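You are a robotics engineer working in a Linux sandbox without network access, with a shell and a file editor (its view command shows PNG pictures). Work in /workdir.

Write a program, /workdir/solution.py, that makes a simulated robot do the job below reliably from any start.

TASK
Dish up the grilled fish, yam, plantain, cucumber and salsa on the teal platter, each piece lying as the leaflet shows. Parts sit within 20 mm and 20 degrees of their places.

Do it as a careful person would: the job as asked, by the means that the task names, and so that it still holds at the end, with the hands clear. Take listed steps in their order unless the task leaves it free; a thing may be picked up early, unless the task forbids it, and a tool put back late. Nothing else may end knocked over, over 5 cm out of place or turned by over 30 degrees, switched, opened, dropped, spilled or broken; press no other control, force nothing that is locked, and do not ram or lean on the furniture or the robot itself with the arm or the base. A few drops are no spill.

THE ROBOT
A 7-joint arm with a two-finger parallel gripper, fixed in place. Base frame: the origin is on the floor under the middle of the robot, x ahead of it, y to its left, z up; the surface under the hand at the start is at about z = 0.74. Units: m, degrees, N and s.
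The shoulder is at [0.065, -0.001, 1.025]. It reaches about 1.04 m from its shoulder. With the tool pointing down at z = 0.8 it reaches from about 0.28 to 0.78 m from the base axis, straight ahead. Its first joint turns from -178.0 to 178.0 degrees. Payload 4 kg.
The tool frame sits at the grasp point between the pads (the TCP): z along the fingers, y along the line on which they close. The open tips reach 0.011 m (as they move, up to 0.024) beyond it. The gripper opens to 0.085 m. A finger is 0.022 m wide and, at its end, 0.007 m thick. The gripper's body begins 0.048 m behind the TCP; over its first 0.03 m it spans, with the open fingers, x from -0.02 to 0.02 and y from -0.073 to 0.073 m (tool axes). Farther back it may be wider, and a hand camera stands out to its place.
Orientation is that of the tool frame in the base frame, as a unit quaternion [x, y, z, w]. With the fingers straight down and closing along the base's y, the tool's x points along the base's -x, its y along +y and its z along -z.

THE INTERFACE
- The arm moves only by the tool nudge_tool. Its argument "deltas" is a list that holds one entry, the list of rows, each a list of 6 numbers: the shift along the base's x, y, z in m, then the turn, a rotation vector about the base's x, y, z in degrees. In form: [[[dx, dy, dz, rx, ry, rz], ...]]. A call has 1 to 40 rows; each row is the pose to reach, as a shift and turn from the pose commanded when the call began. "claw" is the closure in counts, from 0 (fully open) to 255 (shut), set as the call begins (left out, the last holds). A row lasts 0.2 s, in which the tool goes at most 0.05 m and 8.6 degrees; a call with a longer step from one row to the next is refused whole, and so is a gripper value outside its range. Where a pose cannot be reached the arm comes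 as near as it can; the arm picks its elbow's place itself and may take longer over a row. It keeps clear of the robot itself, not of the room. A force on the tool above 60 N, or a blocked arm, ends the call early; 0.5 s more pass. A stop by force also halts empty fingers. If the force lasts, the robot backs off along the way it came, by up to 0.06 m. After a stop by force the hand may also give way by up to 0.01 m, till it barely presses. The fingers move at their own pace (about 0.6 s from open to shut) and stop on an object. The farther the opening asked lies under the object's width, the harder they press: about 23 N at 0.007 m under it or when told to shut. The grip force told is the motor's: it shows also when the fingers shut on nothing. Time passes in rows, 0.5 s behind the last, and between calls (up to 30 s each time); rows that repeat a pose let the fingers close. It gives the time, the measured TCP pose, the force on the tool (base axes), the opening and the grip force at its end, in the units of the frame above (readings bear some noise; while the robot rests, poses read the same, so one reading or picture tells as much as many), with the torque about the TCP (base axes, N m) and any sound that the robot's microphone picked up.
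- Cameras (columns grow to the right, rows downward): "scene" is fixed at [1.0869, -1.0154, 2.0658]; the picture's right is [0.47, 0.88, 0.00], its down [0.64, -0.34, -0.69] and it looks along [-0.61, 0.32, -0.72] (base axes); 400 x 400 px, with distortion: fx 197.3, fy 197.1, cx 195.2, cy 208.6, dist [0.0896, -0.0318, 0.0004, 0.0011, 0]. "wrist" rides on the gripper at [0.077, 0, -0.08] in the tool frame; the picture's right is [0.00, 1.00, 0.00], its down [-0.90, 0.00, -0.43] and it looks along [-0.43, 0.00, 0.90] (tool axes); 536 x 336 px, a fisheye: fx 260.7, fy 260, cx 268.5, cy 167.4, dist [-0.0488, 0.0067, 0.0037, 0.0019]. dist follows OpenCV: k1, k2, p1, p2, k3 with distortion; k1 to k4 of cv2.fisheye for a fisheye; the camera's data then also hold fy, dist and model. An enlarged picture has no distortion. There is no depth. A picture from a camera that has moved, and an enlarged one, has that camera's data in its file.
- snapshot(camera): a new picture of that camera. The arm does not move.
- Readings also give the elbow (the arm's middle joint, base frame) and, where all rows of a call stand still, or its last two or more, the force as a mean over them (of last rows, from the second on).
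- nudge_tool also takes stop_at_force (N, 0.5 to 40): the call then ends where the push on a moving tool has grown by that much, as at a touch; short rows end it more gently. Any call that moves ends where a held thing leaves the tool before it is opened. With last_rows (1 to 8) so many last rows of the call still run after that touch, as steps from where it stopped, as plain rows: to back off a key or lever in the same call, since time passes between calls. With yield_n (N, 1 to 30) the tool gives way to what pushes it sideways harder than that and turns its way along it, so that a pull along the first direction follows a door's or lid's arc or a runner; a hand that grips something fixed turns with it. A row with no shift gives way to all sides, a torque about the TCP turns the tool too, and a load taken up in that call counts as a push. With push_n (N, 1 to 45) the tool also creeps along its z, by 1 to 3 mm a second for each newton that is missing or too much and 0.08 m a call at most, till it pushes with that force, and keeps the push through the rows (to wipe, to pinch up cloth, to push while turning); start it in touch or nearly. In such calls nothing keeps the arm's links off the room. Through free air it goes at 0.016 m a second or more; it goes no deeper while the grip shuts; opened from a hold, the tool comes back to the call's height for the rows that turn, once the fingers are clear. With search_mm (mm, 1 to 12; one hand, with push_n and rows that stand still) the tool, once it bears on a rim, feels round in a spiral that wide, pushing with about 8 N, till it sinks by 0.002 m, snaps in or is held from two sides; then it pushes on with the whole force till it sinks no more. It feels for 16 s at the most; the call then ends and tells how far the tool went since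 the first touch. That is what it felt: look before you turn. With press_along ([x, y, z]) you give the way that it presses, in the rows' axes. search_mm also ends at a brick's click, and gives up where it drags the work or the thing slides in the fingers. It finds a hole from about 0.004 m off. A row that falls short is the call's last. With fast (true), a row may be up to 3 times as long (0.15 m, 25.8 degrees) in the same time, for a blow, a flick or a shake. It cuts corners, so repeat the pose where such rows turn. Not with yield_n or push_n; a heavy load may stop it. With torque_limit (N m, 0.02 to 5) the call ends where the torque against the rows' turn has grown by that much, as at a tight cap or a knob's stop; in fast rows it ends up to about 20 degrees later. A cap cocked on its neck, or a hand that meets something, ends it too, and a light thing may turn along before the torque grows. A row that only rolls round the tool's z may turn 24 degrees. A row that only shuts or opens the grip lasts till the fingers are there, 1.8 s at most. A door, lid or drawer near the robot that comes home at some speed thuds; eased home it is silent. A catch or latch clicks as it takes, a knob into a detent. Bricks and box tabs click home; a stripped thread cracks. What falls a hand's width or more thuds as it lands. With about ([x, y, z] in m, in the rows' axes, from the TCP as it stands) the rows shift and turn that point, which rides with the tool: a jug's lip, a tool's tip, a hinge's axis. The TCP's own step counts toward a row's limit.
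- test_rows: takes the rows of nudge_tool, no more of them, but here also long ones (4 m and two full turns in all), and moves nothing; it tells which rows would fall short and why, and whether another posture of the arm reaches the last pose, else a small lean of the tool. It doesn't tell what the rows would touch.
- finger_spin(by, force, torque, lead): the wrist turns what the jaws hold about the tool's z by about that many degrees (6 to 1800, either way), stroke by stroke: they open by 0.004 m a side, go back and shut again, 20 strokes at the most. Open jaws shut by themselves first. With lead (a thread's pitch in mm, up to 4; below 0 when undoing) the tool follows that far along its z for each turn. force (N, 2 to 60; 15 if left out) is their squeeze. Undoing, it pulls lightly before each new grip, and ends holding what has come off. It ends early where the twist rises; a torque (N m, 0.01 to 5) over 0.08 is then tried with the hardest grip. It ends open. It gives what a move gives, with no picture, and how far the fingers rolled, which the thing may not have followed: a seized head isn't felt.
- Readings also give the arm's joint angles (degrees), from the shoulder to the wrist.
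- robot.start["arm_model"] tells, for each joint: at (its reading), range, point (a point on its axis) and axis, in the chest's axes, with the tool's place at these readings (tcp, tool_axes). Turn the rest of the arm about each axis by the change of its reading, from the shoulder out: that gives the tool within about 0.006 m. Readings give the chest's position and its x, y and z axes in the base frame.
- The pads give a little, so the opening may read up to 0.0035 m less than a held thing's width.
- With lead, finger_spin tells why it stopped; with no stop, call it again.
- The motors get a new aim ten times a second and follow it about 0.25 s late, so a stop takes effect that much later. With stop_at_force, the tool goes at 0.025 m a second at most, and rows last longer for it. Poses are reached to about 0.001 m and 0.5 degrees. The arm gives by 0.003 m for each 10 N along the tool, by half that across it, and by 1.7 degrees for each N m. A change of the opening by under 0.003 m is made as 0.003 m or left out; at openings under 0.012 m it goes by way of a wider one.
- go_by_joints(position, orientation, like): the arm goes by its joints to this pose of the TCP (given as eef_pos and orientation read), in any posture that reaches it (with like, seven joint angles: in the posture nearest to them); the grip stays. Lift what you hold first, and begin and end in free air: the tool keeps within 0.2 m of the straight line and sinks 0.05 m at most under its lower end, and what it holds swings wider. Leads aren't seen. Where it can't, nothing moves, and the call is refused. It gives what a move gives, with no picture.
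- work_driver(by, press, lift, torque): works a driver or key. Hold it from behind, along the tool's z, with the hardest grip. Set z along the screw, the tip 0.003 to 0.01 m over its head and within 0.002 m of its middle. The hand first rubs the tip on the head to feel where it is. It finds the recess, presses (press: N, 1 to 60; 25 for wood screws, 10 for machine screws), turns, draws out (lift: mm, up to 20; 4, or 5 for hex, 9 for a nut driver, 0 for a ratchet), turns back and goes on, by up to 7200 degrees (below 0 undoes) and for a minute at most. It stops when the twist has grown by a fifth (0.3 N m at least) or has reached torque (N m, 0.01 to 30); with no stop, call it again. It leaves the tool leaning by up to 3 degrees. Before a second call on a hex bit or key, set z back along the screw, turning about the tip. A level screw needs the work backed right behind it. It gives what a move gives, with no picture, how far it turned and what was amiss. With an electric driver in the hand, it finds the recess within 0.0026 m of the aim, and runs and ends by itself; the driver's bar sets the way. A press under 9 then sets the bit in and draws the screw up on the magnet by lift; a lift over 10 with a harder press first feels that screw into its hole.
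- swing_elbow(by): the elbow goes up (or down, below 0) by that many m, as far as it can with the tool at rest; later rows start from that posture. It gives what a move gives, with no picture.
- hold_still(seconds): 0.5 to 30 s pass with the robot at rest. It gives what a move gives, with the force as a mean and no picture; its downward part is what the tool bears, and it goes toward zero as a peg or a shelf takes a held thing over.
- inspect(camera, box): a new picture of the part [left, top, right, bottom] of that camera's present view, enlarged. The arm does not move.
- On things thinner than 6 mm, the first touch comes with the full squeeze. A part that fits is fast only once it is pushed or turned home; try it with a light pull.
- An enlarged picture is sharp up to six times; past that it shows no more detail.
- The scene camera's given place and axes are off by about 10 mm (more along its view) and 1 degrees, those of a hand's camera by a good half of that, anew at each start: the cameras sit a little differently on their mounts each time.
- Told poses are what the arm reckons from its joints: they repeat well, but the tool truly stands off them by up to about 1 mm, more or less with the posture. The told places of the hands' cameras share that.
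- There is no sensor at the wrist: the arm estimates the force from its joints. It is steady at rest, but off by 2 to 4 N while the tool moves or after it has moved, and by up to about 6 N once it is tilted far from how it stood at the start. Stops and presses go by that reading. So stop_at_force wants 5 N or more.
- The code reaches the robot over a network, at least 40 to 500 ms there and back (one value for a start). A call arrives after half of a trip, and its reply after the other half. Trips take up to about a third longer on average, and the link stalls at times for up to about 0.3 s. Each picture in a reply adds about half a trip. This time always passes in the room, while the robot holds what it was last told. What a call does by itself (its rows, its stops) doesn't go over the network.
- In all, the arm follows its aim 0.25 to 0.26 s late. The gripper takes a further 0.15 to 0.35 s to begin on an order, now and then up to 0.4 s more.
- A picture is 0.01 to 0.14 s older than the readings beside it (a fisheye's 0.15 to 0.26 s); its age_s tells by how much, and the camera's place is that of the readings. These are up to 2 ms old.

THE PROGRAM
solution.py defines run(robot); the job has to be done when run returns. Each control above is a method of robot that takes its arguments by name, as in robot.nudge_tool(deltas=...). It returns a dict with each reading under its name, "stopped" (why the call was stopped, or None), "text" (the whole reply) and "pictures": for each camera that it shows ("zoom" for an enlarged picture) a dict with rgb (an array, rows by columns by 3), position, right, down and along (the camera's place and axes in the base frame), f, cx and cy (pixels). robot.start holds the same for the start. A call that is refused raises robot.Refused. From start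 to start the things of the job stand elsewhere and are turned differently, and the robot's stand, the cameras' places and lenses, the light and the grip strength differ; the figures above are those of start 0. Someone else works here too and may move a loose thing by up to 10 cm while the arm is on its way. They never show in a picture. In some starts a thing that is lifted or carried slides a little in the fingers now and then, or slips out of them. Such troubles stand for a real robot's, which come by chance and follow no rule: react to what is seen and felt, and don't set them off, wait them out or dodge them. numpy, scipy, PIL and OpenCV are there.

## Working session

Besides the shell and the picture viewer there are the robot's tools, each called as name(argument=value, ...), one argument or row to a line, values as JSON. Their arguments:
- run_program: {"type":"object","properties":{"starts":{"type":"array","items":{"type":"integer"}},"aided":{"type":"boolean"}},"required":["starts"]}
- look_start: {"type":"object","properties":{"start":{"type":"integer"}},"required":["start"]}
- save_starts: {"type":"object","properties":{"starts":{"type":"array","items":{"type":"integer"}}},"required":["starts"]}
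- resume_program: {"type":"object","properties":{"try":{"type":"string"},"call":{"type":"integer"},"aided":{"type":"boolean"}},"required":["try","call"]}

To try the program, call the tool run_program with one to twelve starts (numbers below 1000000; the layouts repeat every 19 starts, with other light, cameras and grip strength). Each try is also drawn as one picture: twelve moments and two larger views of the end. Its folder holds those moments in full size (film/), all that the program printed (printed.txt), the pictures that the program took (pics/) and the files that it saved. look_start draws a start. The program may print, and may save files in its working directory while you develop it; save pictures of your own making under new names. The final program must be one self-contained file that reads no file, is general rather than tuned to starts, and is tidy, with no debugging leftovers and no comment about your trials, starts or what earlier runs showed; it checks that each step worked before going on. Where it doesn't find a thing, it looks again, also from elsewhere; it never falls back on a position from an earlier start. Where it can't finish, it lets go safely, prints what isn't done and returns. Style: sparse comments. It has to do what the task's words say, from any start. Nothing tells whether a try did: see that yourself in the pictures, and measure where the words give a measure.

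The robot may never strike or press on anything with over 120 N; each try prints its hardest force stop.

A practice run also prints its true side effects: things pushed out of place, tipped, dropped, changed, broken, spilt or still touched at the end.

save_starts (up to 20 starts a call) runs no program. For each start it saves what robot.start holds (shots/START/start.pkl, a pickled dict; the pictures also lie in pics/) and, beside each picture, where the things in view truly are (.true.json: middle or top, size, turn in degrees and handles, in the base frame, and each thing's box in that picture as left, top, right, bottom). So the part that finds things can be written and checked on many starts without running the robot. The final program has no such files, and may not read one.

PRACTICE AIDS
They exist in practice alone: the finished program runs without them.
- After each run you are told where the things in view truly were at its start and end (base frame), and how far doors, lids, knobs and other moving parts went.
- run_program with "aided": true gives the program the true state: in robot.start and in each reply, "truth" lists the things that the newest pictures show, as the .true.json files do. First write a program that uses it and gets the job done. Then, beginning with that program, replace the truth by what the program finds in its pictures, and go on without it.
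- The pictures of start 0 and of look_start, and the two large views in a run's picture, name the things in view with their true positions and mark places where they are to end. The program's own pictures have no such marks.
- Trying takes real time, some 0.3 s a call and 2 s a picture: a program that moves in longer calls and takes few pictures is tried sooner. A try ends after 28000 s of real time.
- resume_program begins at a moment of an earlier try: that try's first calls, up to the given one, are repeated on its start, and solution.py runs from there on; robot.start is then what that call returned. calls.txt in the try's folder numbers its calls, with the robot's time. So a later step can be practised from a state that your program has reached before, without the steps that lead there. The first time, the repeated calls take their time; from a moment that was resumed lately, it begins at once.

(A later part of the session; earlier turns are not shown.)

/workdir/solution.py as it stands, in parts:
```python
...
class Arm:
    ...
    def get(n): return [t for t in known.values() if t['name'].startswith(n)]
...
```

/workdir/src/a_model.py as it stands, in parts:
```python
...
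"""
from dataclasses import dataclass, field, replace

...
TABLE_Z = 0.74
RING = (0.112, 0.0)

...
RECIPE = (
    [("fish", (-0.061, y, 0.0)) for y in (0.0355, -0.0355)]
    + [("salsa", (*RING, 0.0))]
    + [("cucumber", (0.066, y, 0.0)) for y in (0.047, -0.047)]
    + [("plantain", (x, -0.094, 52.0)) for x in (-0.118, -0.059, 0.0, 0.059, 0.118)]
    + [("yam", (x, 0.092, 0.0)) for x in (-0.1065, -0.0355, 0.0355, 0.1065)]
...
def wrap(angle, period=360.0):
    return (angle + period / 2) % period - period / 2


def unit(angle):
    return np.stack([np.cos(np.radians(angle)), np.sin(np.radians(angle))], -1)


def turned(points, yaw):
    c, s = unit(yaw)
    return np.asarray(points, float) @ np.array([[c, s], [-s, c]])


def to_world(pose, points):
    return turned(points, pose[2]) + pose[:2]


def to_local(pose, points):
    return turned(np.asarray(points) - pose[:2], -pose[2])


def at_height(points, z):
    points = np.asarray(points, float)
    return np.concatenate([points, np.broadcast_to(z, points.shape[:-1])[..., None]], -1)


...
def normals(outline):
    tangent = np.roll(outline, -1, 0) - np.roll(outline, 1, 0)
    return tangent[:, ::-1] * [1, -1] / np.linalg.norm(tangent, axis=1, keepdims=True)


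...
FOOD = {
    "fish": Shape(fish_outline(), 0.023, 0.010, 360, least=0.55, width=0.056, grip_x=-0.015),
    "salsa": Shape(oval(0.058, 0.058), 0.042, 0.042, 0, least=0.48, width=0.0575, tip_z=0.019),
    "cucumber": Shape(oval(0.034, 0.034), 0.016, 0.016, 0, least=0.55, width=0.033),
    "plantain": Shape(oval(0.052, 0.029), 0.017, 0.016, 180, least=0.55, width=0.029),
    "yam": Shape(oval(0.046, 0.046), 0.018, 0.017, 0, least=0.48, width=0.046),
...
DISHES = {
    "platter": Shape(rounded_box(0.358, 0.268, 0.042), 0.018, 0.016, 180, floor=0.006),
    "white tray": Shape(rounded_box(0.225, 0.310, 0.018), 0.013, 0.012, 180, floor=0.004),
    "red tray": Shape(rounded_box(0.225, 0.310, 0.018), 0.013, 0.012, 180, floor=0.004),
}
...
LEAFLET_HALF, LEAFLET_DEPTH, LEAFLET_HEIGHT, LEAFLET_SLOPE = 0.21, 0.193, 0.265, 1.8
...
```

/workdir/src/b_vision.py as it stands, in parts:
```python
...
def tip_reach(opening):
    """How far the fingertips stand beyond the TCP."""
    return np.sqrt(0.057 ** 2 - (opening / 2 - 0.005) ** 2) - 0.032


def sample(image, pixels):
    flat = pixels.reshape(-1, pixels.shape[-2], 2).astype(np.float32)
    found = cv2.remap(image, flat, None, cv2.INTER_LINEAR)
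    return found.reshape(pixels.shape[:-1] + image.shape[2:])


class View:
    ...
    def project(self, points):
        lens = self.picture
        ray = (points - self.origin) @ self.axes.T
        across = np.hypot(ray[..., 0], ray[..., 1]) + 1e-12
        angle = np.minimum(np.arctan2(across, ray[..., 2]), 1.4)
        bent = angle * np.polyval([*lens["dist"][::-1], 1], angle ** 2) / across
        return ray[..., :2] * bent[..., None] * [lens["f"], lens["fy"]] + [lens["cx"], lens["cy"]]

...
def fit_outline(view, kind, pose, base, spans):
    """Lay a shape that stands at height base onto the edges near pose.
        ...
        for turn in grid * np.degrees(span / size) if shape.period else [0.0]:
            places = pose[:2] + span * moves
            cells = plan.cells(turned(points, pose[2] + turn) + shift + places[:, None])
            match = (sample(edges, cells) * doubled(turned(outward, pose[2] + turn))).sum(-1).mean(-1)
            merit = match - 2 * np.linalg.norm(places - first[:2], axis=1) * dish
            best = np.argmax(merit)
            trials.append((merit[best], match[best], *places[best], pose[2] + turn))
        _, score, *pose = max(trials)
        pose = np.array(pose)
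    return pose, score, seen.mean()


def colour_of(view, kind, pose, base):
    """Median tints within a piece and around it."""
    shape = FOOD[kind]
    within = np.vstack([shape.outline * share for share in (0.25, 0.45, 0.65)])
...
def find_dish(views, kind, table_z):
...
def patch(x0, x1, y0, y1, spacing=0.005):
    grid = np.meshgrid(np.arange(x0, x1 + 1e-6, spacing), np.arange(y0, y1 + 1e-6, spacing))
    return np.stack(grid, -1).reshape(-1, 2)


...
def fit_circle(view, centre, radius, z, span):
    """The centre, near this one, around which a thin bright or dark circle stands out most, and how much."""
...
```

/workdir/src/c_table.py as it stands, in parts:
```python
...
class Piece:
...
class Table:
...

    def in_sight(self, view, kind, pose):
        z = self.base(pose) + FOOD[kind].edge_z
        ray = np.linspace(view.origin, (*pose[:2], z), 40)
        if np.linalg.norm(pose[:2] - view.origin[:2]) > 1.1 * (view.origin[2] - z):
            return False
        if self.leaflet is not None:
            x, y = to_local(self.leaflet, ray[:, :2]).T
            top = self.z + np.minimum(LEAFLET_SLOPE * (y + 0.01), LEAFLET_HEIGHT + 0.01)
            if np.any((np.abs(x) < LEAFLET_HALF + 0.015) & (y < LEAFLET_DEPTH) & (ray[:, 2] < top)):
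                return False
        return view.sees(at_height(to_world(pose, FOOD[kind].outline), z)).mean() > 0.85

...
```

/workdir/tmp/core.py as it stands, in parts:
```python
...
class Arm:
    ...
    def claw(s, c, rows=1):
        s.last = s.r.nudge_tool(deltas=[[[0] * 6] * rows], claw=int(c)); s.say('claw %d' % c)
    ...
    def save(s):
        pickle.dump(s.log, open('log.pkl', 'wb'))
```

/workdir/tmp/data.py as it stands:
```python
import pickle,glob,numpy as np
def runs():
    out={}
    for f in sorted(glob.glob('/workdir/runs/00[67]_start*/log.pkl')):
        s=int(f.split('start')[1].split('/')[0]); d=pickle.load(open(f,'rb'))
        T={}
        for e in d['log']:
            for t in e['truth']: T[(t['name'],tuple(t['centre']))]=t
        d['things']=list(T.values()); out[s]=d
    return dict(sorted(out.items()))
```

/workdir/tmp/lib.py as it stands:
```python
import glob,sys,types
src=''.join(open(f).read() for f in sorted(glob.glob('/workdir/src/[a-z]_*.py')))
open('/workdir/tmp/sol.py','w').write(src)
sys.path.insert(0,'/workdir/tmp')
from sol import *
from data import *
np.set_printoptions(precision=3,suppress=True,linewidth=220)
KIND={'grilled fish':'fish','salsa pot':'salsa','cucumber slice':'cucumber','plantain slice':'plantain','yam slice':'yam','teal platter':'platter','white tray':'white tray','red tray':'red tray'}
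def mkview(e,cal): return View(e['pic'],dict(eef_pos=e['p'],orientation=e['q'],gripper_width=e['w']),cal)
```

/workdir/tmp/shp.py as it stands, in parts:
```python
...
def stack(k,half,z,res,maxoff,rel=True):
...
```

```bash
cd /workdir; ls runs/007_start0 runs/005_start1; head -30 runs/005_start1/calls.txt; cut -c1-260 runs/005_start1/printed.txt | head -60; python - <<'E'
import pickle,glob
print({(tuple(d['chest position']),tuple(d['arm_model']['point'][0])) for d in (pickle.load(open(f,'rb')) for f in glob.glob('shots/*/start.pkl'))})
E
```

```text
runs/005_start1:
calls.txt
film
film.png
log.pkl
pics
printed.txt
solution.py

runs/007_start0:
calls.txt
film
film.png
log.pkl
pics
printed.txt
solution.py
1 0.9 s nudge_tool
2 5.7 s nudge_tool
3 6.1 s snapshot
4 7.7 s nudge_tool
5 9.2 s nudge_tool
6 10.6 s nudge_tool
7 12.1 s nudge_tool
8 13.6 s nudge_tool
9 15.0 s nudge_tool
10 17.1 s nudge_tool
11 20.3 s nudge_tool
12 20.8 s snapshot
13 21.4 s inspect
14 23.1 s nudge_tool
15 25.6 s nudge_tool
16 25.9 s snapshot
17 27.9 s nudge_tool
18 29.5 s nudge_tool
19 31.3 s nudge_tool
20 33.1 s nudge_tool
21 34.6 s nudge_tool
22 35.0 s snapshot
23 35.5 s inspect
24 38.5 s nudge_tool
25 40.0 s nudge_tool
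26 41.9 s nudge_tool
27 43.7 s nudge_tool
28 45.5 s nudge_tool
29 45.8 s snapshot
30 48.6 s nudge_tool
 err [ 0.0004  0.     -0.0002] 0.9 [0.4506, 0.2705, 1.0998] F [-0.2, -0.8, 0.9] w 0.0851 0.0 j [25.8, 23.2, -14.4, 68.0, 5.6, 89.4, 140.9] None []
 err [-0.0005  0.0001  0.0004] 5.7 [0.3384, 0.2277, 1.1204] F [1.7, 0.3, -0.5] w 0.0851 0.1 j [22.0, -13.6, -12.3, 110.7, -6.1, 54.6, 7.1] None []
['stopped', 'text', 'taken', 'truth', 'pictures']
claw 30 7.7 [0.3387, 0.2279, 1.1203] F [1.6, 0.0, -0.8] w 0.0752 0.0 j [21.8, -13.6, -12.6, 110.6, -5.9, 54.6, 6.5] None ['mean force: [1.61, 0.02, -0.73]']
claw 60 9.2 [0.3387, 0.2279, 1.1203] F [1.6, 0.0, -0.7] w 0.0652 0.1 j [21.8, -13.6, -12.6, 110.6, -5.9, 54.6, 6.5] None ['mean force: [1.56, -0.01, -0.77]']
claw 100 10.6 [0.3387, 0.2279, 1.1203] F [1.5, 0.0, -0.7] w 0.0521 0.1 j [21.8, -13.6, -12.6, 110.6, -5.9, 54.6, 6.5] None ['mean force: [1.54, -0.01, -0.78]']
claw 140 12.1 [0.3387, 0.2279, 1.1203] F [1.5, 0.0, -0.8] w 0.038 0.1 j [21.8, -13.6, -12.6, 110.6, -5.9, 54.6, 6.5] None ['mean force: [1.54, -0.01, -0.79]']
claw 180 13.6 [0.3387, 0.2279, 1.1203] F [1.5, 0.0, -0.8] w 0.0253 0.0 j [21.8, -13.6, -12.6, 110.6, -5.9, 54.6, 6.5] None ['mean force: [1.52, -0.04, -0.81]']
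claw 220 15.0 [0.3387, 0.2279, 1.1203] F [1.5, -0.1, -0.7] w 0.0112 0.0 j [21.8, -13.6, -12.6, 110.6, -5.9, 54.6, 6.5] None ['mean force: [1.51, -0.01, -0.79]']
claw 0 17.1 [0.3387, 0.2279, 1.1203] F [1.6, 0.0, -0.9] w 0.0851 0.1 j [21.8, -13.6, -12.6, 110.6, -5.9, 54.6, 6.5] None ['mean force: [1.52, -0.01, -0.78]']
grilled err [ 0.0004 -0.0004  0.0003] 20.3 [0.7194, 0.1296, 0.9203] F [-1.4, -0.5, 1.1] w 0.0851 0.1 j [10.9, 58.2, 0.2, 34.9, -0.6, 86.8, -55.6] None []
 err [-0.0008 -0.0001 -0.0004] 23.1 [0.7182, 0.1299, 0.8086] F [0.4, 0.1, -0.4] w 0.0752 0.2 j [11.2, 62.5, 0.5, 46.2, -0.5, 71.4, -55.5] None []
 err [-0.0004  0.     -0.0002] 25.6 [0.7186, 0.13, 0.7688] F [-2.1, 0.7, 0.2] w 0.0752 0.0 j [11.3, 65.1, 0.7, 47.9, -0.8, 66.9, -55.9] None []
claw 66 27.9 [0.7187, 0.1299, 0.7693] F [-2.2, 0.7, 0.2] w 0.0633 0.0 j [11.3, 65.1, 0.7, 48.0, -0.8, 66.9, -55.9] None ['mean force: [-2.18, 0.71, 0.15]']
claw 78 29.5 [0.7187, 0.1299, 0.7693] F [-2.2, 0.7, 0.1] w 0.0593 0.0 j [11.3, 65.1, 0.7, 48.0, -0.8, 66.9, -55.9] None ['mean force: [-2.16, 0.7, 0.16]']
claw 90 31.3 [0.7187, 0.1299, 0.7694] F [-2.3, 0.8, 0.5] w 0.0557 0.4 j [11.3, 65.1, 0.7, 47.9, -0.8, 66.9, -55.9] None ['mean force: [-2.2, 0.71, 0.28]']
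claw 102 33.1 [0.7191, 0.1304, 0.7698] F [-1.8, 1.1, 0.9] w 0.0528 7.0 j [11.3, 65.1, 0.7, 47.8, -0.8, 67.0, -55.9] None ['mean force: [-1.93, 0.87, 0.46]']
 err [ 0.0003 -0.0002 -0.0007] 34.6 [0.7193, 0.1298, 0.8683] F [-1.0, 0.2, -1.5] w 0.0528 7.0 j [11.5, 59.5, 1.1, 41.5, -0.7, 78.9, -55.5] None []
 err [-0.     -0.0003  0.0001] 38.5 [0.406, 0.3198, 0.8691] F [-0.3, -0.1, -1.2] w 0.0528 7.0 j [42.5, 32.8, -0.1, 96.6, 0.0, 50.5, -87.9] None []
 err [ 0.0002  0.0003 -0.0004] 40.0 [0.4062, 0.3204, 0.7886] F [-0.2, 0.3, -1.5] w 0.0528 6.7 j [42.5, 40.8, 0.1, 100.5, -0.3, 38.7, -87.0] None []
 err [-0.0001 -0.0003  0.0123] 41.9 [0.4059, 0.3198, 0.7713] F [0.0, 0.2, -0.1] w 0.0528 6.3 j [42.5, 42.6, 0.1, 101.1, -0.5, 36.2, -86.8] stopped in row 1: the force on the tool changed by as much as was asked; the commanded pose now lies on the row's line, a
claw 60 43.7 [0.4058, 0.3203, 0.7715] F [0.5, -0.2, 0.1] w 0.0652 0.1 j [43.2, 42.6, 0.6, 101.1, -0.2, 36.2, -87.4] None ['mean force: [0.5, -0.04, 0.1]']
 err [-0.0008 -0.0008  0.0003] 45.5 [0.4052, 0.3193, 0.9203] F [-1.0, -0.7, -0.5] w 0.0652 0.0 j [43.2, 28.6, 1.1, 92.9, -0.8, 58.3, -87.1] None []
salsa err [ 0.0011  0.0001 -0.0001] 48.6 [0.5381, -0.0089, 0.9199] F [-0.3, 2.0, -1.5] w 0.0851 0.2 j [-4.4, 29.9, -4.9, 91.0, 2.8, 59.2, -2.3] None []
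 err [-0.0004  0.0011 -0.0002] 51.1 [0.5366, -0.0079, 0.8086] F [0.6, -2.0, 0.5] w 0.076 0.0 j [-3.4, 39.3, -3.8, 98.6, 3.9, 42.3, -3.5] None []
 err [-0.0003  0.0002  0.0001] 53.5 [0.5367, -0.0088, 0.7689] F [0.3, -1.0, 1.1] w 0.076 0.0 j [-3.3, 43.5, -3.3, 99.8, 4.2, 36.7, -3.6] None []
claw 63 55.9 [0.5378, -0.0095, 0.7704] F [-0.7, -1.3, 3.6] w 0.0644 1.1 j [-3.1, 43.4, -3.1, 99.8, 4.3, 36.9, -3.8] None ['mean force: [-0.39, -1.43, 2.95]']
claw 74 57.3 [0.5379, -0.0109, 0.7716] F [-1.6, -2.8, 4.3] w 0.0608 1.6 j [-3.2, 43.5, -3.1, 99.3, 4.3, 37.6, -3.8] None ['mean force: [-1.55, -2.31, 4.26]']
claw 87 59.2 [0.5374, -0.0108, 0.7722] F [0.2, -3.1, 4.6] w 0.0572 4.1 j [-3.1, 43.1, -3.1, 99.8, 4.5, 36.9, -3.6] None ['mean force: [0.03, -3.13, 4.31]']
claw 98 61.0 [0.5376, -0.0111, 0.7723] F [-0.8, -4.1, 5.2] w 0.0572 18.1 j [-3.2, 43.2, -3.1, 99.5, 4.4, 37.4, -3.6] None ['mean force: [-0.59, -3.25, 5.06]']
 err [-0.001   0.0012 -0.0033] 62.4 [0.536, -0.0078, 0.8655] F [0.0, 0.6, -1.6] w 0.0572 17.5 j [-5.3, 34.0, -6.2, 95.6, 4.3, 50.7, -3.5] None []
 err [ 0.0002  0.0003 -0.0004] 65.8 [0.5196, 0.2349, 0.8684] F [1.6, -0.3, -3.0] w 0.0572 17.4 j [23.6, 38.1, -5.4, 86.9, 4.0, 55.2, -31.7] None []
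 err [0.0001 0.0001 0.0009] 67.1 [0.5195, 0.2347, 0.7897] F [0.0, 0.7, -1.0] w 0.0572 17.3 j [23.9, 44.8, -4.8, 91.1, 4.7, 44.0, -31.6] None []
 err [0.0002 0.     0.0156] 68.9 [0.5196, 0.2346, 0.7744] F [1.9, 1.2, -0.2] w 0.0572 17.8 j [24.2, 46.5, -4.5, 90.9, 4.8, 42.9, -31.8] stopped in row 1: the force on the tool changed by as much as was asked; the commanded pose now lies on the row's line, as f
claw 56 70.5 [0.5196, 0.2345, 0.7744] F [1.6, 1.1, -0.3] w 0.0663 0.1 j [24.2, 46.5, -4.5, 90.9, 4.8, 42.9, -31.8] None ['mean force: [1.67, 1.1, -0.16]']
 err [ 0.0001  0.0002 -0.0009] 72.9 [0.5195, 0.2348, 0.9191] F [0.1, -1.4, -1.3] w 0.0663 0.2 j [23.9, 34.4, -5.2, 83.1, 3.3, 62.6, -31.0] None []
cucu err [-0.0001  0.0014  0.0011] 76.4 [0.6459, -0.0126, 0.9211] F [-0.6, -1.9, 0.4] w 0.0851 0.1 j [-3.1, 43.3, -3.5, 65.6, 2.5, 71.1, -1.2] None []
 err [ 0.0001 -0.0009  0.0003] 79.6 [0.6461, -0.0149, 0.8125] F [-0.2, 1.5, -1.0] w 0.0524 0.0 j [-3.1, 50.5, -3.0, 72.4, 2.7, 57.4, -1.6] None []
 err [-0.0001 -0.0006 -0.0002] 82.1 [0.6459, -0.0146, 0.772] F [0.4, -1.8, -0.6] w 0.0524 0.0 j [-2.7, 53.7, -2.5, 74.3, 3.0, 52.2, -2.0] None []
claw 135 84.6 [0.6461, -0.0145, 0.7724] F [0.3, -1.7, -0.4] w 0.0405 0.0 j [-2.7, 53.6, -2.5, 74.3, 3.0, 52.2, -2.0] None ['mean force: [0.42, -1.79, -0.52]']
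claw 147 86.5 [0.6461, -0.0145, 0.7724] F [0.6, -1.8, -0.7] w 0.0365 0.1 j [-2.7, 53.6, -2.5, 74.3, 3.0, 52.2, -2.0] None ['mean force: [0.44, -1.78, -0.52]']
claw 159 88.1 [0.6461, -0.0145, 0.7725] F [0.6, -1.8, -0.3] w 0.0329 1.9 j [-2.7, 53.6, -2.5, 74.3, 3.0, 52.2, -2.0] None ['mean force: [0.47, -1.78, -0.35]']
claw 171 90.0 [0.6461, -0.0146, 0.7727] F [0.4, -1.9, -0.2] w 0.0315 12.6 j [-2.7, 53.6, -2.6, 74.3, 3.0, 52.2, -2.0] None ['mean force: [0.41, -1.81, -0.13]']
 err [-0.0003  0.0001 -0.0023] 92.2 [0.6457, -0.0139, 0.8699] F [1.6, 0.4, -0.2] w 0.0315 12.6 j [-3.3, 46.2, -3.2, 69.7, 2.1, 64.2, -1.2] None []
 err [ 0.0004 -0.0004  0.0013] 96.7 [0.5204, 0.3214, 0.8735] F [0.8, -2.1, -0.1] w 0.0315 13.2 j [33.6, 42.9, -2.3, 75.8, 2.0, 61.5, -37.8] None []
 err [-0.      0.0006  0.0004] 98.8 [0.52, 0.3224, 0.7926] F [-1.3, -1.3, -1.2] w 0.0315 12.9 j [33.1, 49.2, -3.5, 79.9, 3.7, 51.0, -39.3] None []
 err [0.0002 0.0003 0.0124] 100.8 [0.5202, 0.3221, 0.7746] F [-1.7, -0.7, 1.1] w 0.0315 13.0 j [32.5, 50.6, -3.8, 81.0, 3.4, 48.2, -38.8] stopped in row 1: the force on the tool changed by as much as was asked; the commanded pose now lies on the row's line, as
claw 129 102.6 [0.5202, 0.3222, 0.7746] F [-1.8, -0.6, 1.1] w 0.042 0.1 j [32.6, 50.6, -3.8, 80.9, 3.4, 48.2, -38.8] None ['mean force: [-1.83, -0.57, 1.11]']
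 err [-0.0001 -0.001  -0.0001] 104.2 [0.5199, 0.3208, 0.9199] F [-1.3, 0.0, 1.4] w 0.042 0.1 j [32.9, 40.0, -3.8, 72.2, 2.8, 68.0, -38.4] None []
plant err [-0.0005  0.0012  0.0001] 108.1 [0.1125, 0.5372, 0.9201] F [0.3, -0.8, 0.3] w 0.0847 0.0 j [74.9, 38.7, -16.9, 76.6, 11.4, 66.7, -47.8] None []
 err [ 0.0001 -0.0004  0.0002] 110.6 [0.1131, 0.5356, 0.8128] F [-0.3, 0.2, -0.1] w 0.0467 0.0 j [75.5, 46.0, -14.9, 84.6, 13.4, 51.0, -49.4] None []
 err [ 0.0003 -0.0007  0.0005] 113.0 [0.1133, 0.5353, 0.7731] F [-1.3, -0.1, 1.4] w 0.0467 0.1 j [76.5, 49.5, -13.5, 86.0, 14.6, 46.1, -50.5] None []
claw 149 115.7 [0.1132, 0.5357, 0.7723] F [-1.6, 0.0, 1.6] w 0.0359 0.0 j [76.5, 49.6, -13.5, 86.0, 14.6, 46.0, -50.5] None ['mean force: [-1.64, -0.06, 1.52]']
claw 162 117.5 [0.1132, 0.5357, 0.7723] F [-1.6, 0.0, 1.5] w 0.0308 0.0 j [76.5, 49.6, -13.5, 86.0, 14.6, 46.0, -50.5] None ['mean force: [-1.69, -0.05, 1.55]']
claw 174 118.9 [0.1132, 0.5357, 0.7723] F [-1.6, 0.0, 1.6] w 0.0289 6.3 j [76.5, 49.6, -13.5, 86.0, 14.6, 46.0, -50.5] None ['mean force: [-1.67, -0.03, 1.57]']
claw 186 120.8 [0.1132, 0.5357, 0.7723] F [-1.8, -0.2, 1.7] w 0.0289 22.0 j [76.5, 49.6, -13.5, 86.0, 14.6, 46.0, -50.5] None ['mean force: [-1.7, -0.04, 1.68]']
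 err [ 0.      0.0003 -0.0007] 123.0 [0.113, 0.5363, 0.8719] F [-0.3, 0.9, -0.2] w 0.0289 22.0 j [75.2, 41.5, -15.7, 80.8, 11.8, 59.4, -48.1] None []
 err [-0.0001 -0.0002  0.    ] 127.1 [0.3757, 0.2299, 0.8726] F [-0.1, 0.1, -0.7] w 0.0289 22.3 j [22.6, 25.4, -17.8, 111.7, 10.7, 44.2, -1.3] None []
 err [ 0.0001 -0.0001 -0.0005] 128.5 [0.3759, 0.23, 0.7921] F [-2.5, -2.7, -0.2] w 0.0289 22.0 j [26.1, 35.0, -13.6, 115.8, 15.2, 31.1, -5.4] None []
 err [-0.0005  0.0004  0.0112] 130.5 [0.3753, 0.2305, 0.7738] F [-0.3, -1.3, 0.0] w 0.0289 21.8 j [27.1, 37.3, -12.4, 116.3, 16.0, 28.2, -6.2] stopped in row 1: the force on the tool changed by as much as was asked; the commanded pose now lies on the row's lin
{((-0.0, 0.0, 1.0248), (0.06, 0.0, -0.1284)), ((-0.0001, -0.0001, 1.0248), (0.06, 0.0, -0.1284)), ((-0.0001, -0.0002, 1.0249), (0.06, 0.0, -0.1284)), ((0.0, 0.0001, 1.0249), (0.06, 0.0, -0.1284)), ((-0.0001, -0.0, 1.0246), (0.06, 0.0, -0.1284)), ((0.0, -0.0001, 1.0248), (0.06, 0.0, -0.1284)), ((-0.0002, 0.0001, 1.0248), (0.06, 0.0, -0.1284)), ((-0.0001, -0.0001, 1.0249), (0.06, 0.0, -0.1284)), ((0.0001, -0.0002, 1.025), (0.06, 0.0, -0.1284)), ((0.0001, 0.0, 1.0249), (0.06, 0.0, -0.1284)), ((0.0, -0.0, 1.0247), (0.06, 0.0, -0.1284)), ((-0.0001, -0.0, 1.0248), (0.06, 0.0, -0.1284)), ((0.0001, -0.0001, 1.0246), (0.06, 0.0, -0.1284)), ((0.0, 0.0001, 1.0246), (0.06, 0.0, -0.1284))}
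```

```bash
cd /workdir; grep -o "stopped in row.*" runs/005_start1/printed.txt | sort | uniq -c
python - <<'E'
s=open('/workdir/src/a_model.py').read()
s=s.replace("RING = (0.112, 0.0)","RING = (0.1115, 0.0)\nRING_RADIUS, POT_RIM_RADIUS = 0.0305, 0.0275")
s=s.replace("0.042, 0.042, 0, least","0.042, 0.0405, 0, least")
open('/workdir/src/a_model.py','w').write(s)
s=open('/workdir/src/b_vision.py').read()
s=s.replace('''        pose = np.array(pose)
    return pose, score, seen.mean()
''','''        pose = np.array(pose)
    if kind == "salsa":
        centre, contrast = fit_circle(view, pose, POT_RIM_RADIUS, z, 0.004)
        if contrast > 0.4:
            pose[:2] = centre
    return pose, score, seen.mean()
''')
open('/workdir/src/b_vision.py','w').write(s)
s=open('/workdir/src/c_table.py').read()
s=s.replace('''    def in_sight(self''','''    def count(self, kind):
        return sum(piece.kind == kind for piece in self.pieces)

    def slot(self, place):
        platter = self.dishes["platter"]
        return np.r_[to_world(platter, place[:2]), platter[2] + place[2]]

    def obstacles(self, without=None):
        """Points on everything that stands up from the table."""
        clouds = [np.zeros((0, 3))]
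        for piece in self.pieces:
            if piece is not without:
                shape, base = FOOD[piece.kind], self.base(piece.pose)
                for share, height in ((1, 1), (1, 0.5), (0.7, 1), (0.35, 1)):
                    points = to_world(piece.pose, share * shape.outline[::round(1 / share)])
                    clouds.append(at_height(points, base + height * shape.height))
        for kind, pose in self.dishes.items():
            shape = DISHES[kind]
            for inset, height in ((0, shape.height), (0.005, shape.height), (0.01, shape.floor + 0.003)):
                points = to_world(pose, shape.outline - inset * normals(shape.outline))
                clouds.append(at_height(points, self.z + height))
        if self.leaflet is not None:
            half, margin = LEAFLET_HALF + 0.012, 0.01
            top = patch(-half, half, -margin, LEAFLET_DEPTH + margin, 0.012)
            heights = np.minimum(LEAFLET_SLOPE * (top[:, 1] + margin), LEAFLET_HEIGHT) + margin
            clouds.append(at_height(to_world(self.leaflet, top), self.z + heights))
            ends = np.abs(top[:, 0]) > half - 0.01
            for share in np.arange(0.1, 1, 0.1):
                clouds.append(at_height(to_world(self.leaflet, top[ends]), self.z + share * heights[ends]))
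        return np.vstack(clouds)

    def locate(self, kind, views):
        """Find a dish anew in these views; tells whether it was found."""
        rough, score = find_dish(views, kind, self.z)
        fits = [(fit_outline(view, kind, rough, self.z, (0.018, 0.005, 0.0015)), view) for view in views]
        (pose, edges, share), view = max(fits, key=lambda fit: fit[0][1] * fit[0][2] ** 2)
        if score < 0.4 or edges < 0.25 or share < 0.5:
            return False
        if kind == "platter":
            floor = self.z + DISHES[kind].floor
            this, other = [fit_circle(view, to_world(pose, side * np.array(RING)), RING_RADIUS, floor, 0.008)[1]
                           for side in (1, -1)]
            if abs(this - other) < 0.12:
                return False
            pose[2] += 180 * (other > this)
        self.dishes[kind] = pose
        return True

    def shifted(self, kind, view):
        """Whether the view shows that the dish is no longer where it was."""
        _, edges, share = fit_outline(view, kind, self.dishes[kind], self.z, (0.002,))
        return share > 0.3 and edges < 0.15

    def in_sight(self''')
open('/workdir/src/c_table.py','w').write(s)
E
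cat > src/d_plan.py <<'E'

# ---------------------------------------------------------------- planning
# A hand pose is (x, y, z, heading, lean): the heading is the way to the camera's side,
# and with a positive lean the fingers point that way.

SHOULDER = np.array([0.06, 0.0, 1.025])
UPPER_ARM, FOREARM, WRIST_TO_TCP = 0.4208, 0.3143, 0.3095
CAMERA_AT, CAMERA_ALONG = np.array([0.077, 0.0, -0.08]), np.array([-0.43, 0.0, 0.90])
OPEN = 0.0853
UP = np.array([0.0, 0.0, 1.0, 0.0, 0.0])


def azimuth(point):
    return np.degrees(np.arctan2(point[1], point[0] - SHOULDER[0]))


def radius_of(point):
    return np.linalg.norm(point[:2] - SHOULDER[:2])


def polar(radius, angle):
    return SHOULDER[:2] + radius * unit(angle)


def hand_axes(hand):
    (x, y), (c, s) = unit(hand[3]), unit(hand[4])
    return np.array([[c * x, y, s * x], [c * y, -x, s * y], [s, 0, -c]])


def leeway(hand):
    """How far within the arm's limits a pose is: 0 at a limit, 1 or more at ease."""
    fingers = hand_axes(hand)[:, 2]
    wrist = hand[:3] - WRIST_TO_TCP * fingers
    distance, out = np.linalg.norm(wrist - SHOULDER), radius_of(wrist)
    droop = np.clip((distance ** 2 + FOREARM ** 2 - UPPER_ARM ** 2) / (2 * distance * FOREARM), -1, 1)
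    pitch = np.arctan2(wrist[2] - SHOULDER[2], out) - np.arccos(droop)
    forearm = np.append(np.cos(pitch) * unit(azimuth(wrist)), np.sin(pitch))
    bend = np.degrees(np.arccos(np.clip(forearm @ fingers, -1, 1)))
    return min((0.728 - distance) / 0.04, (distance - 0.265) / 0.06, (out - 0.15) / 0.08,
               (115 - bend) / 20, (172 - abs(hand[3] - azimuth(wrist))) / 60)


def gap(local, boxes):
    """Least distance from the points to the boxes (x0, y0, z0, x1, y1, z1), mirrored in y."""
    if len(local) == 0:
        return np.inf
    local = np.column_stack([local[:, 0], np.abs(local[:, 1]), local[:, 2]])
    beyond = np.maximum(boxes[:, None, :3] - local, local - boxes[:, None, 3:])
    return (np.linalg.norm(np.maximum(beyond, 0), axis=2) + np.minimum(beyond.max(2), 0)).min()


def clearance(points, hand, opening):
    tip, half = tip_reach(opening), opening / 2
    boxes = np.array([
        [-0.011, half, tip - 0.02, 0.011, half + 0.0075, tip],
        [-0.0135, half, tip - 0.04, 0.0135, half + 0.016, tip - 0.018],
        [-0.02, -1, -0.08, 0.02, min(half + 0.04, 0.073), tip - 0.04],
        [-0.02, -1, -0.08, 0.02, 0.073, -0.048],
        [-0.05, -1, -0.36, 0.05, 0.05, -0.078],
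        [0.02, -1, -0.14, 0.105, 0.05, -0.055],
    ])
    local = (points - hand[:3]) @ hand_axes(hand)
    return gap(local[(np.abs(local[:, :2]) < [0.13, 0.1]).all(1)], boxes)


def near(points, centre, radius):
    """The points that a hand over the centre could meet; it may lean out farther higher up."""
    return points[np.linalg.norm(points[:, :2] - centre[:2], axis=1) < radius + 2 * (points[:, 2] - TABLE_Z)]


@dataclass
class Hold:
    """How a piece sits in the hand."""
    kind: str
    pose: np.ndarray       # under the TCP, with x along the heading
    depth: float           # from the TCP down to its foot
    lean: float
    width: float
    cost: float

    def hand_for(self, pose, base):
        heading = azimuth(pose) + wrap(pose[2] - self.pose[2] - azimuth(pose))
        return np.array([*(pose[:2] - turned(self.pose[:2], heading)), base + self.depth, heading, self.lean])

    def under(self, hand):
        """The piece's pose and the height of its foot."""
        return np.r_[hand[:2] + turned(self.pose[:2], hand[3]), hand[3] + self.pose[2]], hand[2] - self.depth

    def clearance(self, points, hand):
        pose, foot = self.under(hand)
        shape = FOOD[self.kind]
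        length, width = shape.outline.max(0)
        local = np.c_[to_local(pose, points[:, :2]), points[:, 2] - foot]
        return gap(local, np.array([[-length, -1, 0, length, width, shape.height]]))


def holds(kind):
    """The ways to hold a piece, the best first."""
    shape = FOOD[kind]
    ways = [(0, shape.width, 0.0)]
    if kind == "fish":
        ways.append((180, shape.width, 0.0))
    if kind == "plantain":
        ways.append((90, 2 * shape.outline[:, 0].max(), 6.0))
    rises = [(0.0, 0.0)] + [(0.007, 5.0)] * (kind not in ("fish", "salsa"))
    found = []
    for (turn, width, awkward), (rise, shallow), lean in product(ways, rises, range(-24, 49, 6)):
        c, s = unit(abs(lean))
        tip = tip_reach(width)
        # Put the middle of the pad, at the height where it meets the piece, on the grip point.
        meets = max(shape.edge_z - shape.tip_z - rise - 0.003, 0.006)
        back = meets * s / c
        middle = (min(meets * c / max(s, 1e-6), 0.022 / c - back) - back) / 2
        ahead = np.sign(lean) * (tip * s - 0.011 * c + middle)
        pose = np.r_[[ahead, 0] - turned([shape.grip_x, 0], turn), turn]
        cost = awkward + shallow + (lean / 16 if lean > 0 else -lean / 10)
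        found.append(Hold(kind, pose, shape.tip_z + rise + tip * c + 0.011 * s, lean, width, cost))
    return sorted(found, key=lambda hold: hold.cost)


@dataclass
class Stance:
    hand: np.ndarray
    opening: float
    cost: float


def risk(room):
    return 20 * np.exp(-room / 0.002)


def best_stance(hold, pose, base, points, taking, heading=None):
    """The best way to have the hand at a piece lying at this pose, to take it or to leave it."""
    points = near(points, pose, 0.09)
    best = None
    for turn in np.arange(0, 360, FOOD[hold.kind].period or 10):
        hand = hold.hand_for(pose + [0, 0, turn], base)
        ease = min(leeway(hand), leeway(hand + 0.05 * UP))
        effort = 2 * max(0, 1 - ease) ** 2 + abs(hand[3] - (azimuth(hand) if heading is None else heading)) / 200
        if ease < 0.2 or (best and effort > best.cost):
            continue
        for play in (0.01, 0.007, 0.005, 0.0035) if taking else (0.005, 0.0035):
            opening = min(hold.width + 2 * play, OPEN)
            room = clearance(points, hand, opening)
            cost = effort + risk(room) + (risk(play) if taking else 0.0)
            if room > 0.0005 and (best is None or cost < best.cost):
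                best = Stance(hand, opening, cost)
    return best


def best_hold(table, piece, target):
    """The hold that serves best both to take the piece and to leave it at the target: (cost, hold, stance)."""
    points = table.obstacles(without=piece)
    best = (np.inf, None, None)
    for hold in holds(piece.kind):
        if hold.cost > best[0]:
            break
        take = best_stance(hold, piece.pose, table.base(piece.pose), points, True)
        if take and hold.cost + take.cost < best[0]:
            leave = best_stance(hold, target, table.base(target), points, False)
            if leave and hold.cost + take.cost + leave.cost < best[0]:
                best = (hold.cost + take.cost + leave.cost, hold, take)
    return best


def steps_between(start, end, shift, turn):
    return max(np.linalg.norm(end[:3] - start[:3]) / shift, np.linalg.norm(end[3:] - start[3:]) / turn)


def route(start, goal, points, opening, hold=None):
    """Corners of the lowest clear way from start to a pose at or straight above the goal."""
    def clear(a, b):
        for hand in np.linspace(a, b, int(steps_between(a, b, 0.012, 6)) + 2):
            if leeway(hand) < 0 or clearance(points, hand, opening) < 0.008:
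                return False
            if hold and hold.clearance(near(points, hand, 0.1), hand) < 0.008:
                return False
        return True

    lowest = min(start[2], goal[2]) if hold is None else max(start[2], goal[2]) + 0.015
    for level in lowest + np.array([0, 0.008, 0.016, 0.025, 0.04, 0.07, 0.12, 0.2, 0.3]):
        first, last = (end + max(level - end[2], 0) * UP for end in (start, goal))
        if not clear(first, first) or not clear(last, last):
            continue
        middle = (first + last) / 2
        chord, arc = radius_of(middle), (radius_of(first) + radius_of(last)) / 2
        if clear(first, last):
            return [first, last]
        for radius in (arc, chord - 0.05, chord - 0.1, chord - 0.18, arc + 0.08):
            via = np.r_[polar(radius, (azimuth(first) + azimuth(last)) / 2), middle[2:]]
            if clear(first, via) and clear(via, last):
                return [first, via, last]
    return None


def vantage(point, distance, heading, lean, points):
    """A clear pose, near this heading and lean, from which the camera sees the point above the fingers."""
    wishes = product(azimuth(point) + np.arange(-150, 151, 10), range(-12, 61, 6), (1, 1.25, 0.8))
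    wishes = [(heading, lean, 1), *wishes]
    sight = CAMERA_ALONG + [0.06, 0, 0.03]
    for turn, tilt, scale in sorted(wishes, key=lambda wish: abs(wish[0] - heading) / 4 + abs(wish[1] - lean)
                                    + 80 * abs(wish[2] - 1)):
        hand = np.array([*point, turn, tilt])
        hand[:3] -= hand_axes(hand) @ (CAMERA_AT + scale * distance * sight)
        if leeway(hand) > 0.2 and clearance(points, hand, OPEN) > 0.015:
            return hand
    return None
E
sed -i 's/^from dataclasses import dataclass, field, replace/from dataclasses import dataclass, field, replace\nfrom itertools import product/' src/a_model.py
cd tmp; cat > p1.py <<'E'
from lib import *; import time, json, glob
from multiprocessing import Pool
def tp(t): return np.r_[t['centre'][:2],t['yaw']]
def table_of(things):
    T=Table()
    for t in things:
        k=KIND.get(t['name'])
        if k in DISHES: T.dishes[k]=tp(t)
        if k in FOOD: T.pieces.append(Piece(k,tp(t)))
        if 'leaf' in t['name']: T.leaflet=np.r_[to_world(tp(t),[0,-.0965]),t['yaw']]
    return T
D=runs()
def go(s):
    T=table_of(D[s]['things']); out='%2d'%s; done=[]; t0=time.time(); cur=np.r_[polar(.49,45),1.14,45,31]
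    for kind,place in RECIPE:
        tgt=T.slot(place); c=[(best_hold(T,p,tgt),p) for p in T.pieces if p.kind==kind and p not in done]
        if not c: out+=' NONE'; continue
        (cost,hold,take),p=min(c,key=lambda a:a[0][0])
        if hold is None: out+=' FAIL(%s r%.2f)'%(kind,radius_of(p.pose)); p.pose=tgt; done.append(p); continue
        allp=T.obstacles(); pts=T.obstacles(p)
        v=vantage(np.r_[p.pose[:2],.76],.2,take.hand[3],max(hold.lean,0),allp)
        r0=route(cur,v,allp,OPEN) if v is not None else None
        r1=route(v,take.hand+.04*UP,allp,take.opening) if v is not None else None
        leave=best_stance(hold,tgt,T.base(tgt),pts,False,take.hand[3]); r=route(take.hand,leave.hand,pts,hold.width,hold)
        out+=' %s%.0f/l%d%s/%s%s%s'%(kind[0],cost,hold.lean,'X' if hold.cost>5 else '','NOROUTE' if r is None else '%.0f%s'%((r[0][2]-take.hand[2])*1e3,'v'*(len(r)-2)),' NO0' if r0 is None else '',' NO1' if r1 is None else '')
        p.pose=tgt; done.append(p); cur=vantage(np.r_[tgt[:2],.76],.22,leave.hand[3],max(hold.lean,0),T.obstacles())
    return out+' %.0fs'%(time.time()-t0)
if __name__=='__main__':
    with Pool(2) as P: print('\n'.join(P.map(go,list(D))))
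E
time python p1.py
```

```text
      5 stopped in row 1: the force on the tool changed by as much as was asked; the commanded pose now lies on the row's line, as far along as the tool got ["stopped in row 1: the force on the tool changed by as much as was asked; the commanded pose now lies on the row's line, as far along as the tool got"]
 0 f4/l0/25 FAIL(fish r0.73) s0/l0/25 c1/l0/57 c1/l0/25v p2/l6/33 p5/l18/33 p2/l0/25v p2/l0/33 p7/l-12X/33 y1/l12/33 y2/l6/33 y3/l30/33 y3/l42/37v 6s
 1 f4/l0/25 f24/l0/33 s0/l0/25 c1/l0/57 c1/l0/25v p2/l6/33 p5/l12/33v p2/l0/33 p2/l0/33 p2/l0/33 y0/l0/33 y1/l0/37 y1/l0/33 y1/l12/37v 4s
 2 f4/l0/33 FAIL(fish r0.76) s0/l0/25 c1/l0/57 c1/l0/25v p2/l6/33 p4/l18/33 p2/l0/25v p8/l-6X/33 p9/l18X/37 y0/l0/33 y1/l0/33 y2/l24/37 y5/l24/33 6s
 3 f4/l0/25 f24/l0/33 s0/l0/25 c1/l0/57 c1/l0/25v p2/l6/33 p5/l18/33 p2/l0/25v p2/l0/33 p9/l-6X/33 y0/l0/33 y1/l12/33 y2/l24/37 y4/l30/33 7s
 4 f4/l0/25 FAIL(fish r0.74) s0/l0/25 c1/l0/57 c2/l12/25v p2/l0/33 p5/l18/33 p2/l0/33 p7/l-12X/33 p16/l18X/37 y1/l6/33 y1/l0/33 y1/l0/33 y3/l30/46v 6s
 5 f4/l0/25 FAIL(fish r0.73) s0/l0/25 c1/l0/57 c4/l30/25v p2/l6/33 p5/l18/33 p2/l0/25v p2/l0/33 p2/l0/33 y0/l0/33 y1/l6/33 y2/l30/37v y3/l30/33 5s
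 6 f4/l0/25 f22/l0/33 s0/l0/25 c1/l0/57 c2/l0/25v p2/l0/33 p7/l0/33 p2/l0/33 p2/l0/33 p2/l0/33 y0/l0/33 y1/l0/37v y1/l0/37v y1/l0/33 5s
 7 f5/l0/25 FAIL(fish r0.78) s0/l0/25 c3/l24/57 c3/l6/25v p2/l6/33 p4/l18/33 p2/l0/25v p9/l0/33 p15/l18X/37 y0/l0/33 y1/l0/33 y1/l0/33 y2/l12/33 6s
 8 f4/l0/25 FAIL(fish r0.73) s0/l0/25 c1/l0/57 c1/l0/25v p2/l6/33 p5/l18/33 p2/l0/25v p2/l0/33 p2/l0/33 y0/l0/33 y2/l18/37 y2/l30/37v y4/l30/46v 4s
 9 f4/l0/25 FAIL(fish r0.76) s0/l0/25 c1/l0/57 c1/l0/25v p2/l0/33 p5/l18/33 p2/l0/25v p6/l0/37 p9/l0/25v y0/l0/33 y1/l12/33 y2/l18/37 y2/l30/37 4s
10 f4/l0/25 f24/l0/33 s0/l0/25 c1/l0/57 c7/l12X/25v p2/l0/33 p6/l12/33v p3/l-12/33 p7/l6X/33 p15/l18X/37 y0/l0/33 y1/l0/33 y1/l12/37 y2/l6/61v 6s
11 f4/l0/25 f24/l0/33 s0/l0/25 c1/l0/57 c1/l0/25v p2/l0/33 p4/l18/33 p2/l0/33 p2/l0/33 p10/l12X/37 y0/l0/33 y1/l0/33 y1/l0/33 y2/l18/37v 4s
12 f4/l0/25 f24/l0/33 s0/l0/25 c1/l0/57 c1/l0/25v p2/l6/33 p5/l18/33 p2/l0/33 p2/l0/33 p3/l0/33 y1/l6/33 y1/l0/33 y1/l0/37 y2/l6/33 5s
13 f4/l0/25 f24/l0/33 s0/l0/25 c1/l0/57 c1/l0/25v p2/l0/33 p7/l0/33 p2/l0/33 p2/l0/33 p2/l0/33 y0/l0/33 y1/l0/33 y1/l12/37v y1/l0/91 4s
14 f4/l0/25 f23/l0/33 s0/l0/25 c1/l0/57 c1/l0/25v p2/l-6/33 p7/l0/33 p2/l0/33 p4/l-12/33 p18/l-24X/37 y0/l0/33 y1/l0/33 y1/l6/37 y1/l0/61v 4s
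15 f4/l0/25 FAIL(fish r0.73) s0/l0/25 c1/l0/57 c2/l12/25v p2/l0/33 p5/l12/33v p2/l0/33 p2/l0/33 p2/l0/37 y0/l0/33 y1/l0/37v y1/l0/33 y5/l30/33 5s
17 f5/l0/25 FAIL(fish r0.78) s0/l0/25 c1/l0/57 c1/l0/25v p1/l0/33 p4/l18/33 p2/l0/33 p2/l0/33 p9/l0/33 y0/l0/33 y1/l0/33 y1/l12/33 y4/l6/33 5s
18 f4/l0/25v FAIL(fish r0.78) s0/l0/25 c0/l0/25 c1/l0/33v p2/l0/33 p5/l18/33 p2/l0/25 p7/l12X/33 p9/l12X/29 y0/l0/33 y2/l6/37 y2/l24/37 y7/l6X/33v 7s
real	0m50.831s
user	1m30.695s
sys	0m0.349s
```

```bash
cd /workdir/tmp; cat > m.py <<'E'
from lib import *
from PIL import Image
D=runs(); cals=pickle.load(open('cals.pkl','rb')); ims=[]
for s,i in ((5,5),(8,10)):
  for x in (.011,):
    v=mkview(D[s]['log'][i],cals[s])
    y=np.arange(-.085,.085,.0002); b=np.arange(-.01,.07,.0002); Y,B=np.meshgrid(y,b)
    P=np.stack([np.full_like(Y,x),Y,tip_reach(.085)-B],-1)@v.tool_axes.T+v.tool_at
    im=sample(v.rgb,v.project(P)); im=(255*(im/255.)**.5).astype(np.uint8).copy()
    for k in range(0,70,10): cv2.line(im,(0,50+5*k),(850,50+5*k),(255,0,0),1)
    for k in (42.5,50,57.5,65,73):
        for g in (1,-1): cv2.line(im,(int(425+g*5*k),0),(int(425+g*5*k),400),(0,0,255),1)
    ims.append(im)
Image.fromarray(np.vstack(ims)).save('l.png')
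E
python m.py
```

```text
(no output)
```

View /workdir/tmp/l.png

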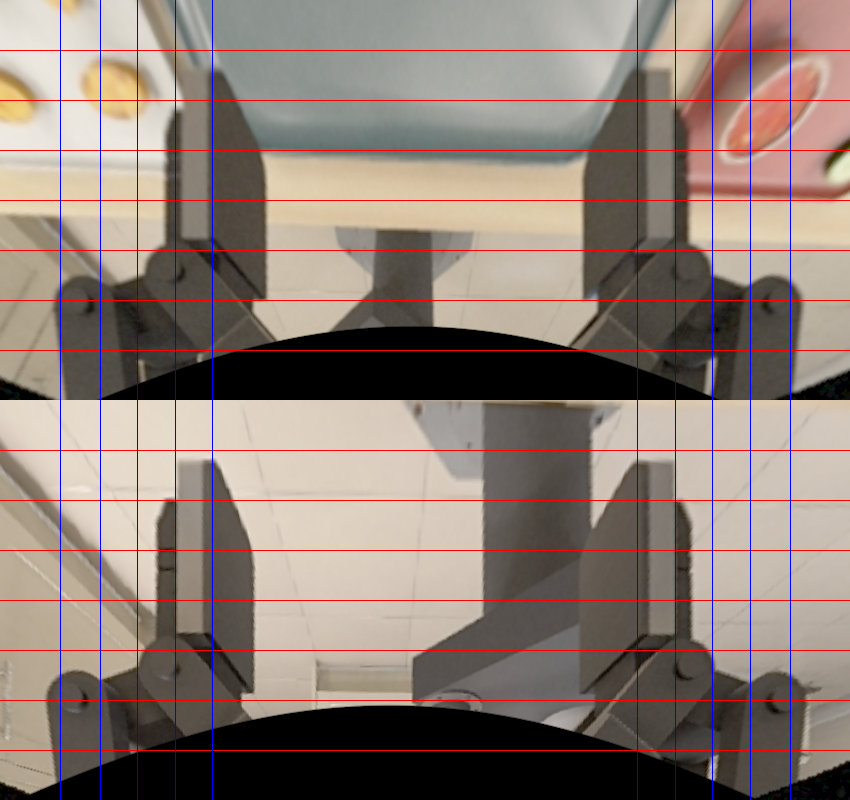

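```bash
cd /workdir/tmp; cat > m.py <<'E'
from lib import *
D=runs(); cals=pickle.load(open('cals.pkl','rb'))
v=mkview(D[3]['log'][2],cals[3])
for side in (-.2,-.3):
  P=at_height(to_world(np.r_[0,0,45.],np.c_[np.arange(.25,.45,.01),np.full(20,side)]),.74)
  print(sample(v.rgb,v.project(P)[None])[0][:,0])
E
python m.py; cd ..; cp solution.py tmp/collect.py; cat tmp/core.py > solution.py; cat >> solution.py <<'E'

def run(robot):
    a = Arm(robot)
    u = np.array([1, 1, 0]) / 2 ** .5; t = np.array([1, -1, 0]) / 2 ** .5
    a.go([a.p[0], a.p[1], 1.05])
    home = 0.27 * u + 0.3 * t
    a.go(np.r_[0.45, 0.1, 1.0], -45, 0); a.go(home + [0, 0, 0.9]); a.claw(160, 2)
    w = a.last['gripper_width']; tip = tip_reach(w); print('tip', tip)
    a.go(0.40 * u + 0.42 * t + [0, 0, 0.79]); a.go(0.40 * u + 0.42 * t + [0, 0, 0.755], step=0.002, stop_at_force=5); print('top', a.p[2] - tip, a.last['ft_force'])
    a.go(a.p + [0, 0, 0.05]); a.go(home + [0, 0, 0.82])
    edge = 0.40
    for d in (3, 6, 9, 12, 15, 18, 22, 26, 30, 35, 40):
        s = 0.27 if d == 3 else edge - 0.02
        p = s * u + 0.3 * t + [0, 0, 0.74 + tip - d / 1000]
        a.go(np.r_[p[:2], a.p[2]]); a.go(p)
        for _ in range(4):
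            a.go(a.p + 0.035 * u + [0, 0, p[2] - a.p[2]], step=0.002, stop_at_force=6)
            if a.last['stopped']: break
        edge = a.p @ u
        print(d, round(0.74 + tip - a.p[2], 4), round(edge + w / 2, 4), a.last['ft_force'], bool(a.last['stopped']))
    a.go(a.p - 0.02 * u); a.go(a.p + [0, 0, 0.15])
E
```

```text
[ 74  63  73  73  66  80  56  36  36 132 224 228 220 209 208  98 121 118 126 137]
[166 162 159 158 158 158 151 144 144 178 246 239 229 213 123 148 168 187 194 194]
```

```bash
cd /workdir; sed -i 's/0\.42 \* t/0.48 * t/g' solution.py
```

```text
(no output)
```

run_program(
  starts=[3],
  aided=true,
)

```text
start 3: the program ran to its end; ended at 100 s after 46 calls; force stops 0; side effects: none; picture: runs/008_start3/film.png
truly, at the start (base frame, m): teal platter middle [0.402, 0.429, 0.749], turned -46.0 degrees; grilled fish middle [0.679, 0.237, 0.755], turned -47.0 degrees; grilled fish middle [0.621, 0.182, 0.755], turned -47.0 degrees; yam slice middle [0.19, 0.73, 0.753], turned -45.0 degrees; yam slice middle [0.279, 0.645, 0.753], turned -42.0 degrees; yam slice middle [0.141, 0.682, 0.753], turned -45.0 degrees; yam slice middle [0.102, 0.814, 0.749], turned -28.0 degrees; plantain slice middle [0.078, 0.642, 0.752], turned 45.0 degrees; plantain slice middle [0.122, 0.598, 0.752], turned 45.0 degrees; plantain slice middle [0.187, 0.538, 0.752], turned -168.0 degrees; plantain slice middle [0.045, 0.578, 0.752], turned -45.0 degrees; plantain slice middle [0.101, 0.521, 0.752], turned -45.0 degrees; cucumber slice middle [0.557, 0.053, 0.752], turned -47.0 degrees; salsa pot middle [0.477, 0.129, 0.765], turned 78.0 degrees; white tray middle [0.147, 0.624, 0.746], turned -45.0 degrees; fish platter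 leaflet middle [0.573, 0.64, 0.873], turned -47.0 degrees
truly, at the end (base frame, m): teal platter middle [0.402, 0.429, 0.749], turned -46.0 degrees; grilled fish middle [0.679, 0.237, 0.755], turned -47.0 degrees; grilled fish middle [0.621, 0.182, 0.755], turned -47.0 degrees; yam slice middle [0.19, 0.73, 0.753], turned -45.0 degrees; yam slice middle [0.279, 0.645, 0.753], turned -42.0 degrees; cucumber slice middle [0.603, 0.095, 0.752], turned -47.0 degrees; cucumber slice middle [0.557, 0.053, 0.752], turned -47.0 degrees; salsa pot middle [0.477, 0.129, 0.765], turned 78.0 degrees; red tray middle [0.603, 0.164, 0.746], turned -47.0 degrees
claw 160 13.5 [0.4027, -0.0204, 0.9] F [0.7, 0.1, 1.2] w 0.0316 0.0 j [33.5, 20.1, 47.9, 119.1, -19.9, 48.9, -19.1] None ['mean force: [0.67, 0.09, 1.05]']
tip 0.023967490563719232
top 0.7394325094362807 [0.1, -0.4, 1.6]
3 0.0004 0.3687 [-5.3, -4.1, 11.5] True
6 0.0006 0.3534 [-0.4, 0.1, 1.9] True
9 0.0106 0.3495 [-0.9, -2.2, 1.6] True
12 0.0105 0.3555 [3.0, 0.7, 4.8] True
15 0.0148 0.337 [-2.6, -3.1, 3.2] True
18 0.0175 0.3269 [-0.5, -1.2, 0.1] True
22 0.0215 0.3269 [-1.5, -1.6, 1.4] True
26 0.0261 0.3269 [-0.3, -1.7, 0.1] True
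30 0.0298 0.3266 [-0.9, -0.7, 0.0] True
35 0.0352 0.3259 [-0.9, -0.2, 0.5] True
40 0.0391 0.3257 [-0.4, -1.1, 2.2] True
```

```bash
cd /workdir; cat tmp/core.py > solution.py; cat >> solution.py <<'E'

def run(robot):
    a = Arm(robot)
    u = np.array([1, 1, 0]) / 2 ** .5; t = np.array([1, -1, 0]) / 2 ** .5
    a.go([a.p[0], a.p[1], 1.05])
    home = 0.27 * u + 0.3 * t
    a.go(np.r_[0.45, 0.1, 1.0], -45, 0); a.go(home + [0, 0, 0.9]); a.claw(160, 2)
    w = a.last['gripper_width']; tip = tip_reach(w)
    for s in np.arange(0.320, 0.343, 0.0015):
        p = (s - w / 2) * u + 0.3 * t + [0, 0, 0.74 + tip + 0.008]
        a.go(np.r_[a.p[:2], p[2]]); a.go(p); a.go(p); u0 = a.p @ u
        a.go(p - [0, 0, 0.044], step=0.002, stop_at_force=5)
        print(round(u0 + w / 2, 4), round(a.p @ u + w / 2, 4), 'depth', round(0.74 + tip - a.p[2], 4), a.last['ft_force'], bool(a.last['stopped']), a.last['gripper_width'])
    a.go(a.p + [0, 0, 0.15])
E
```

```text
(no output)
```

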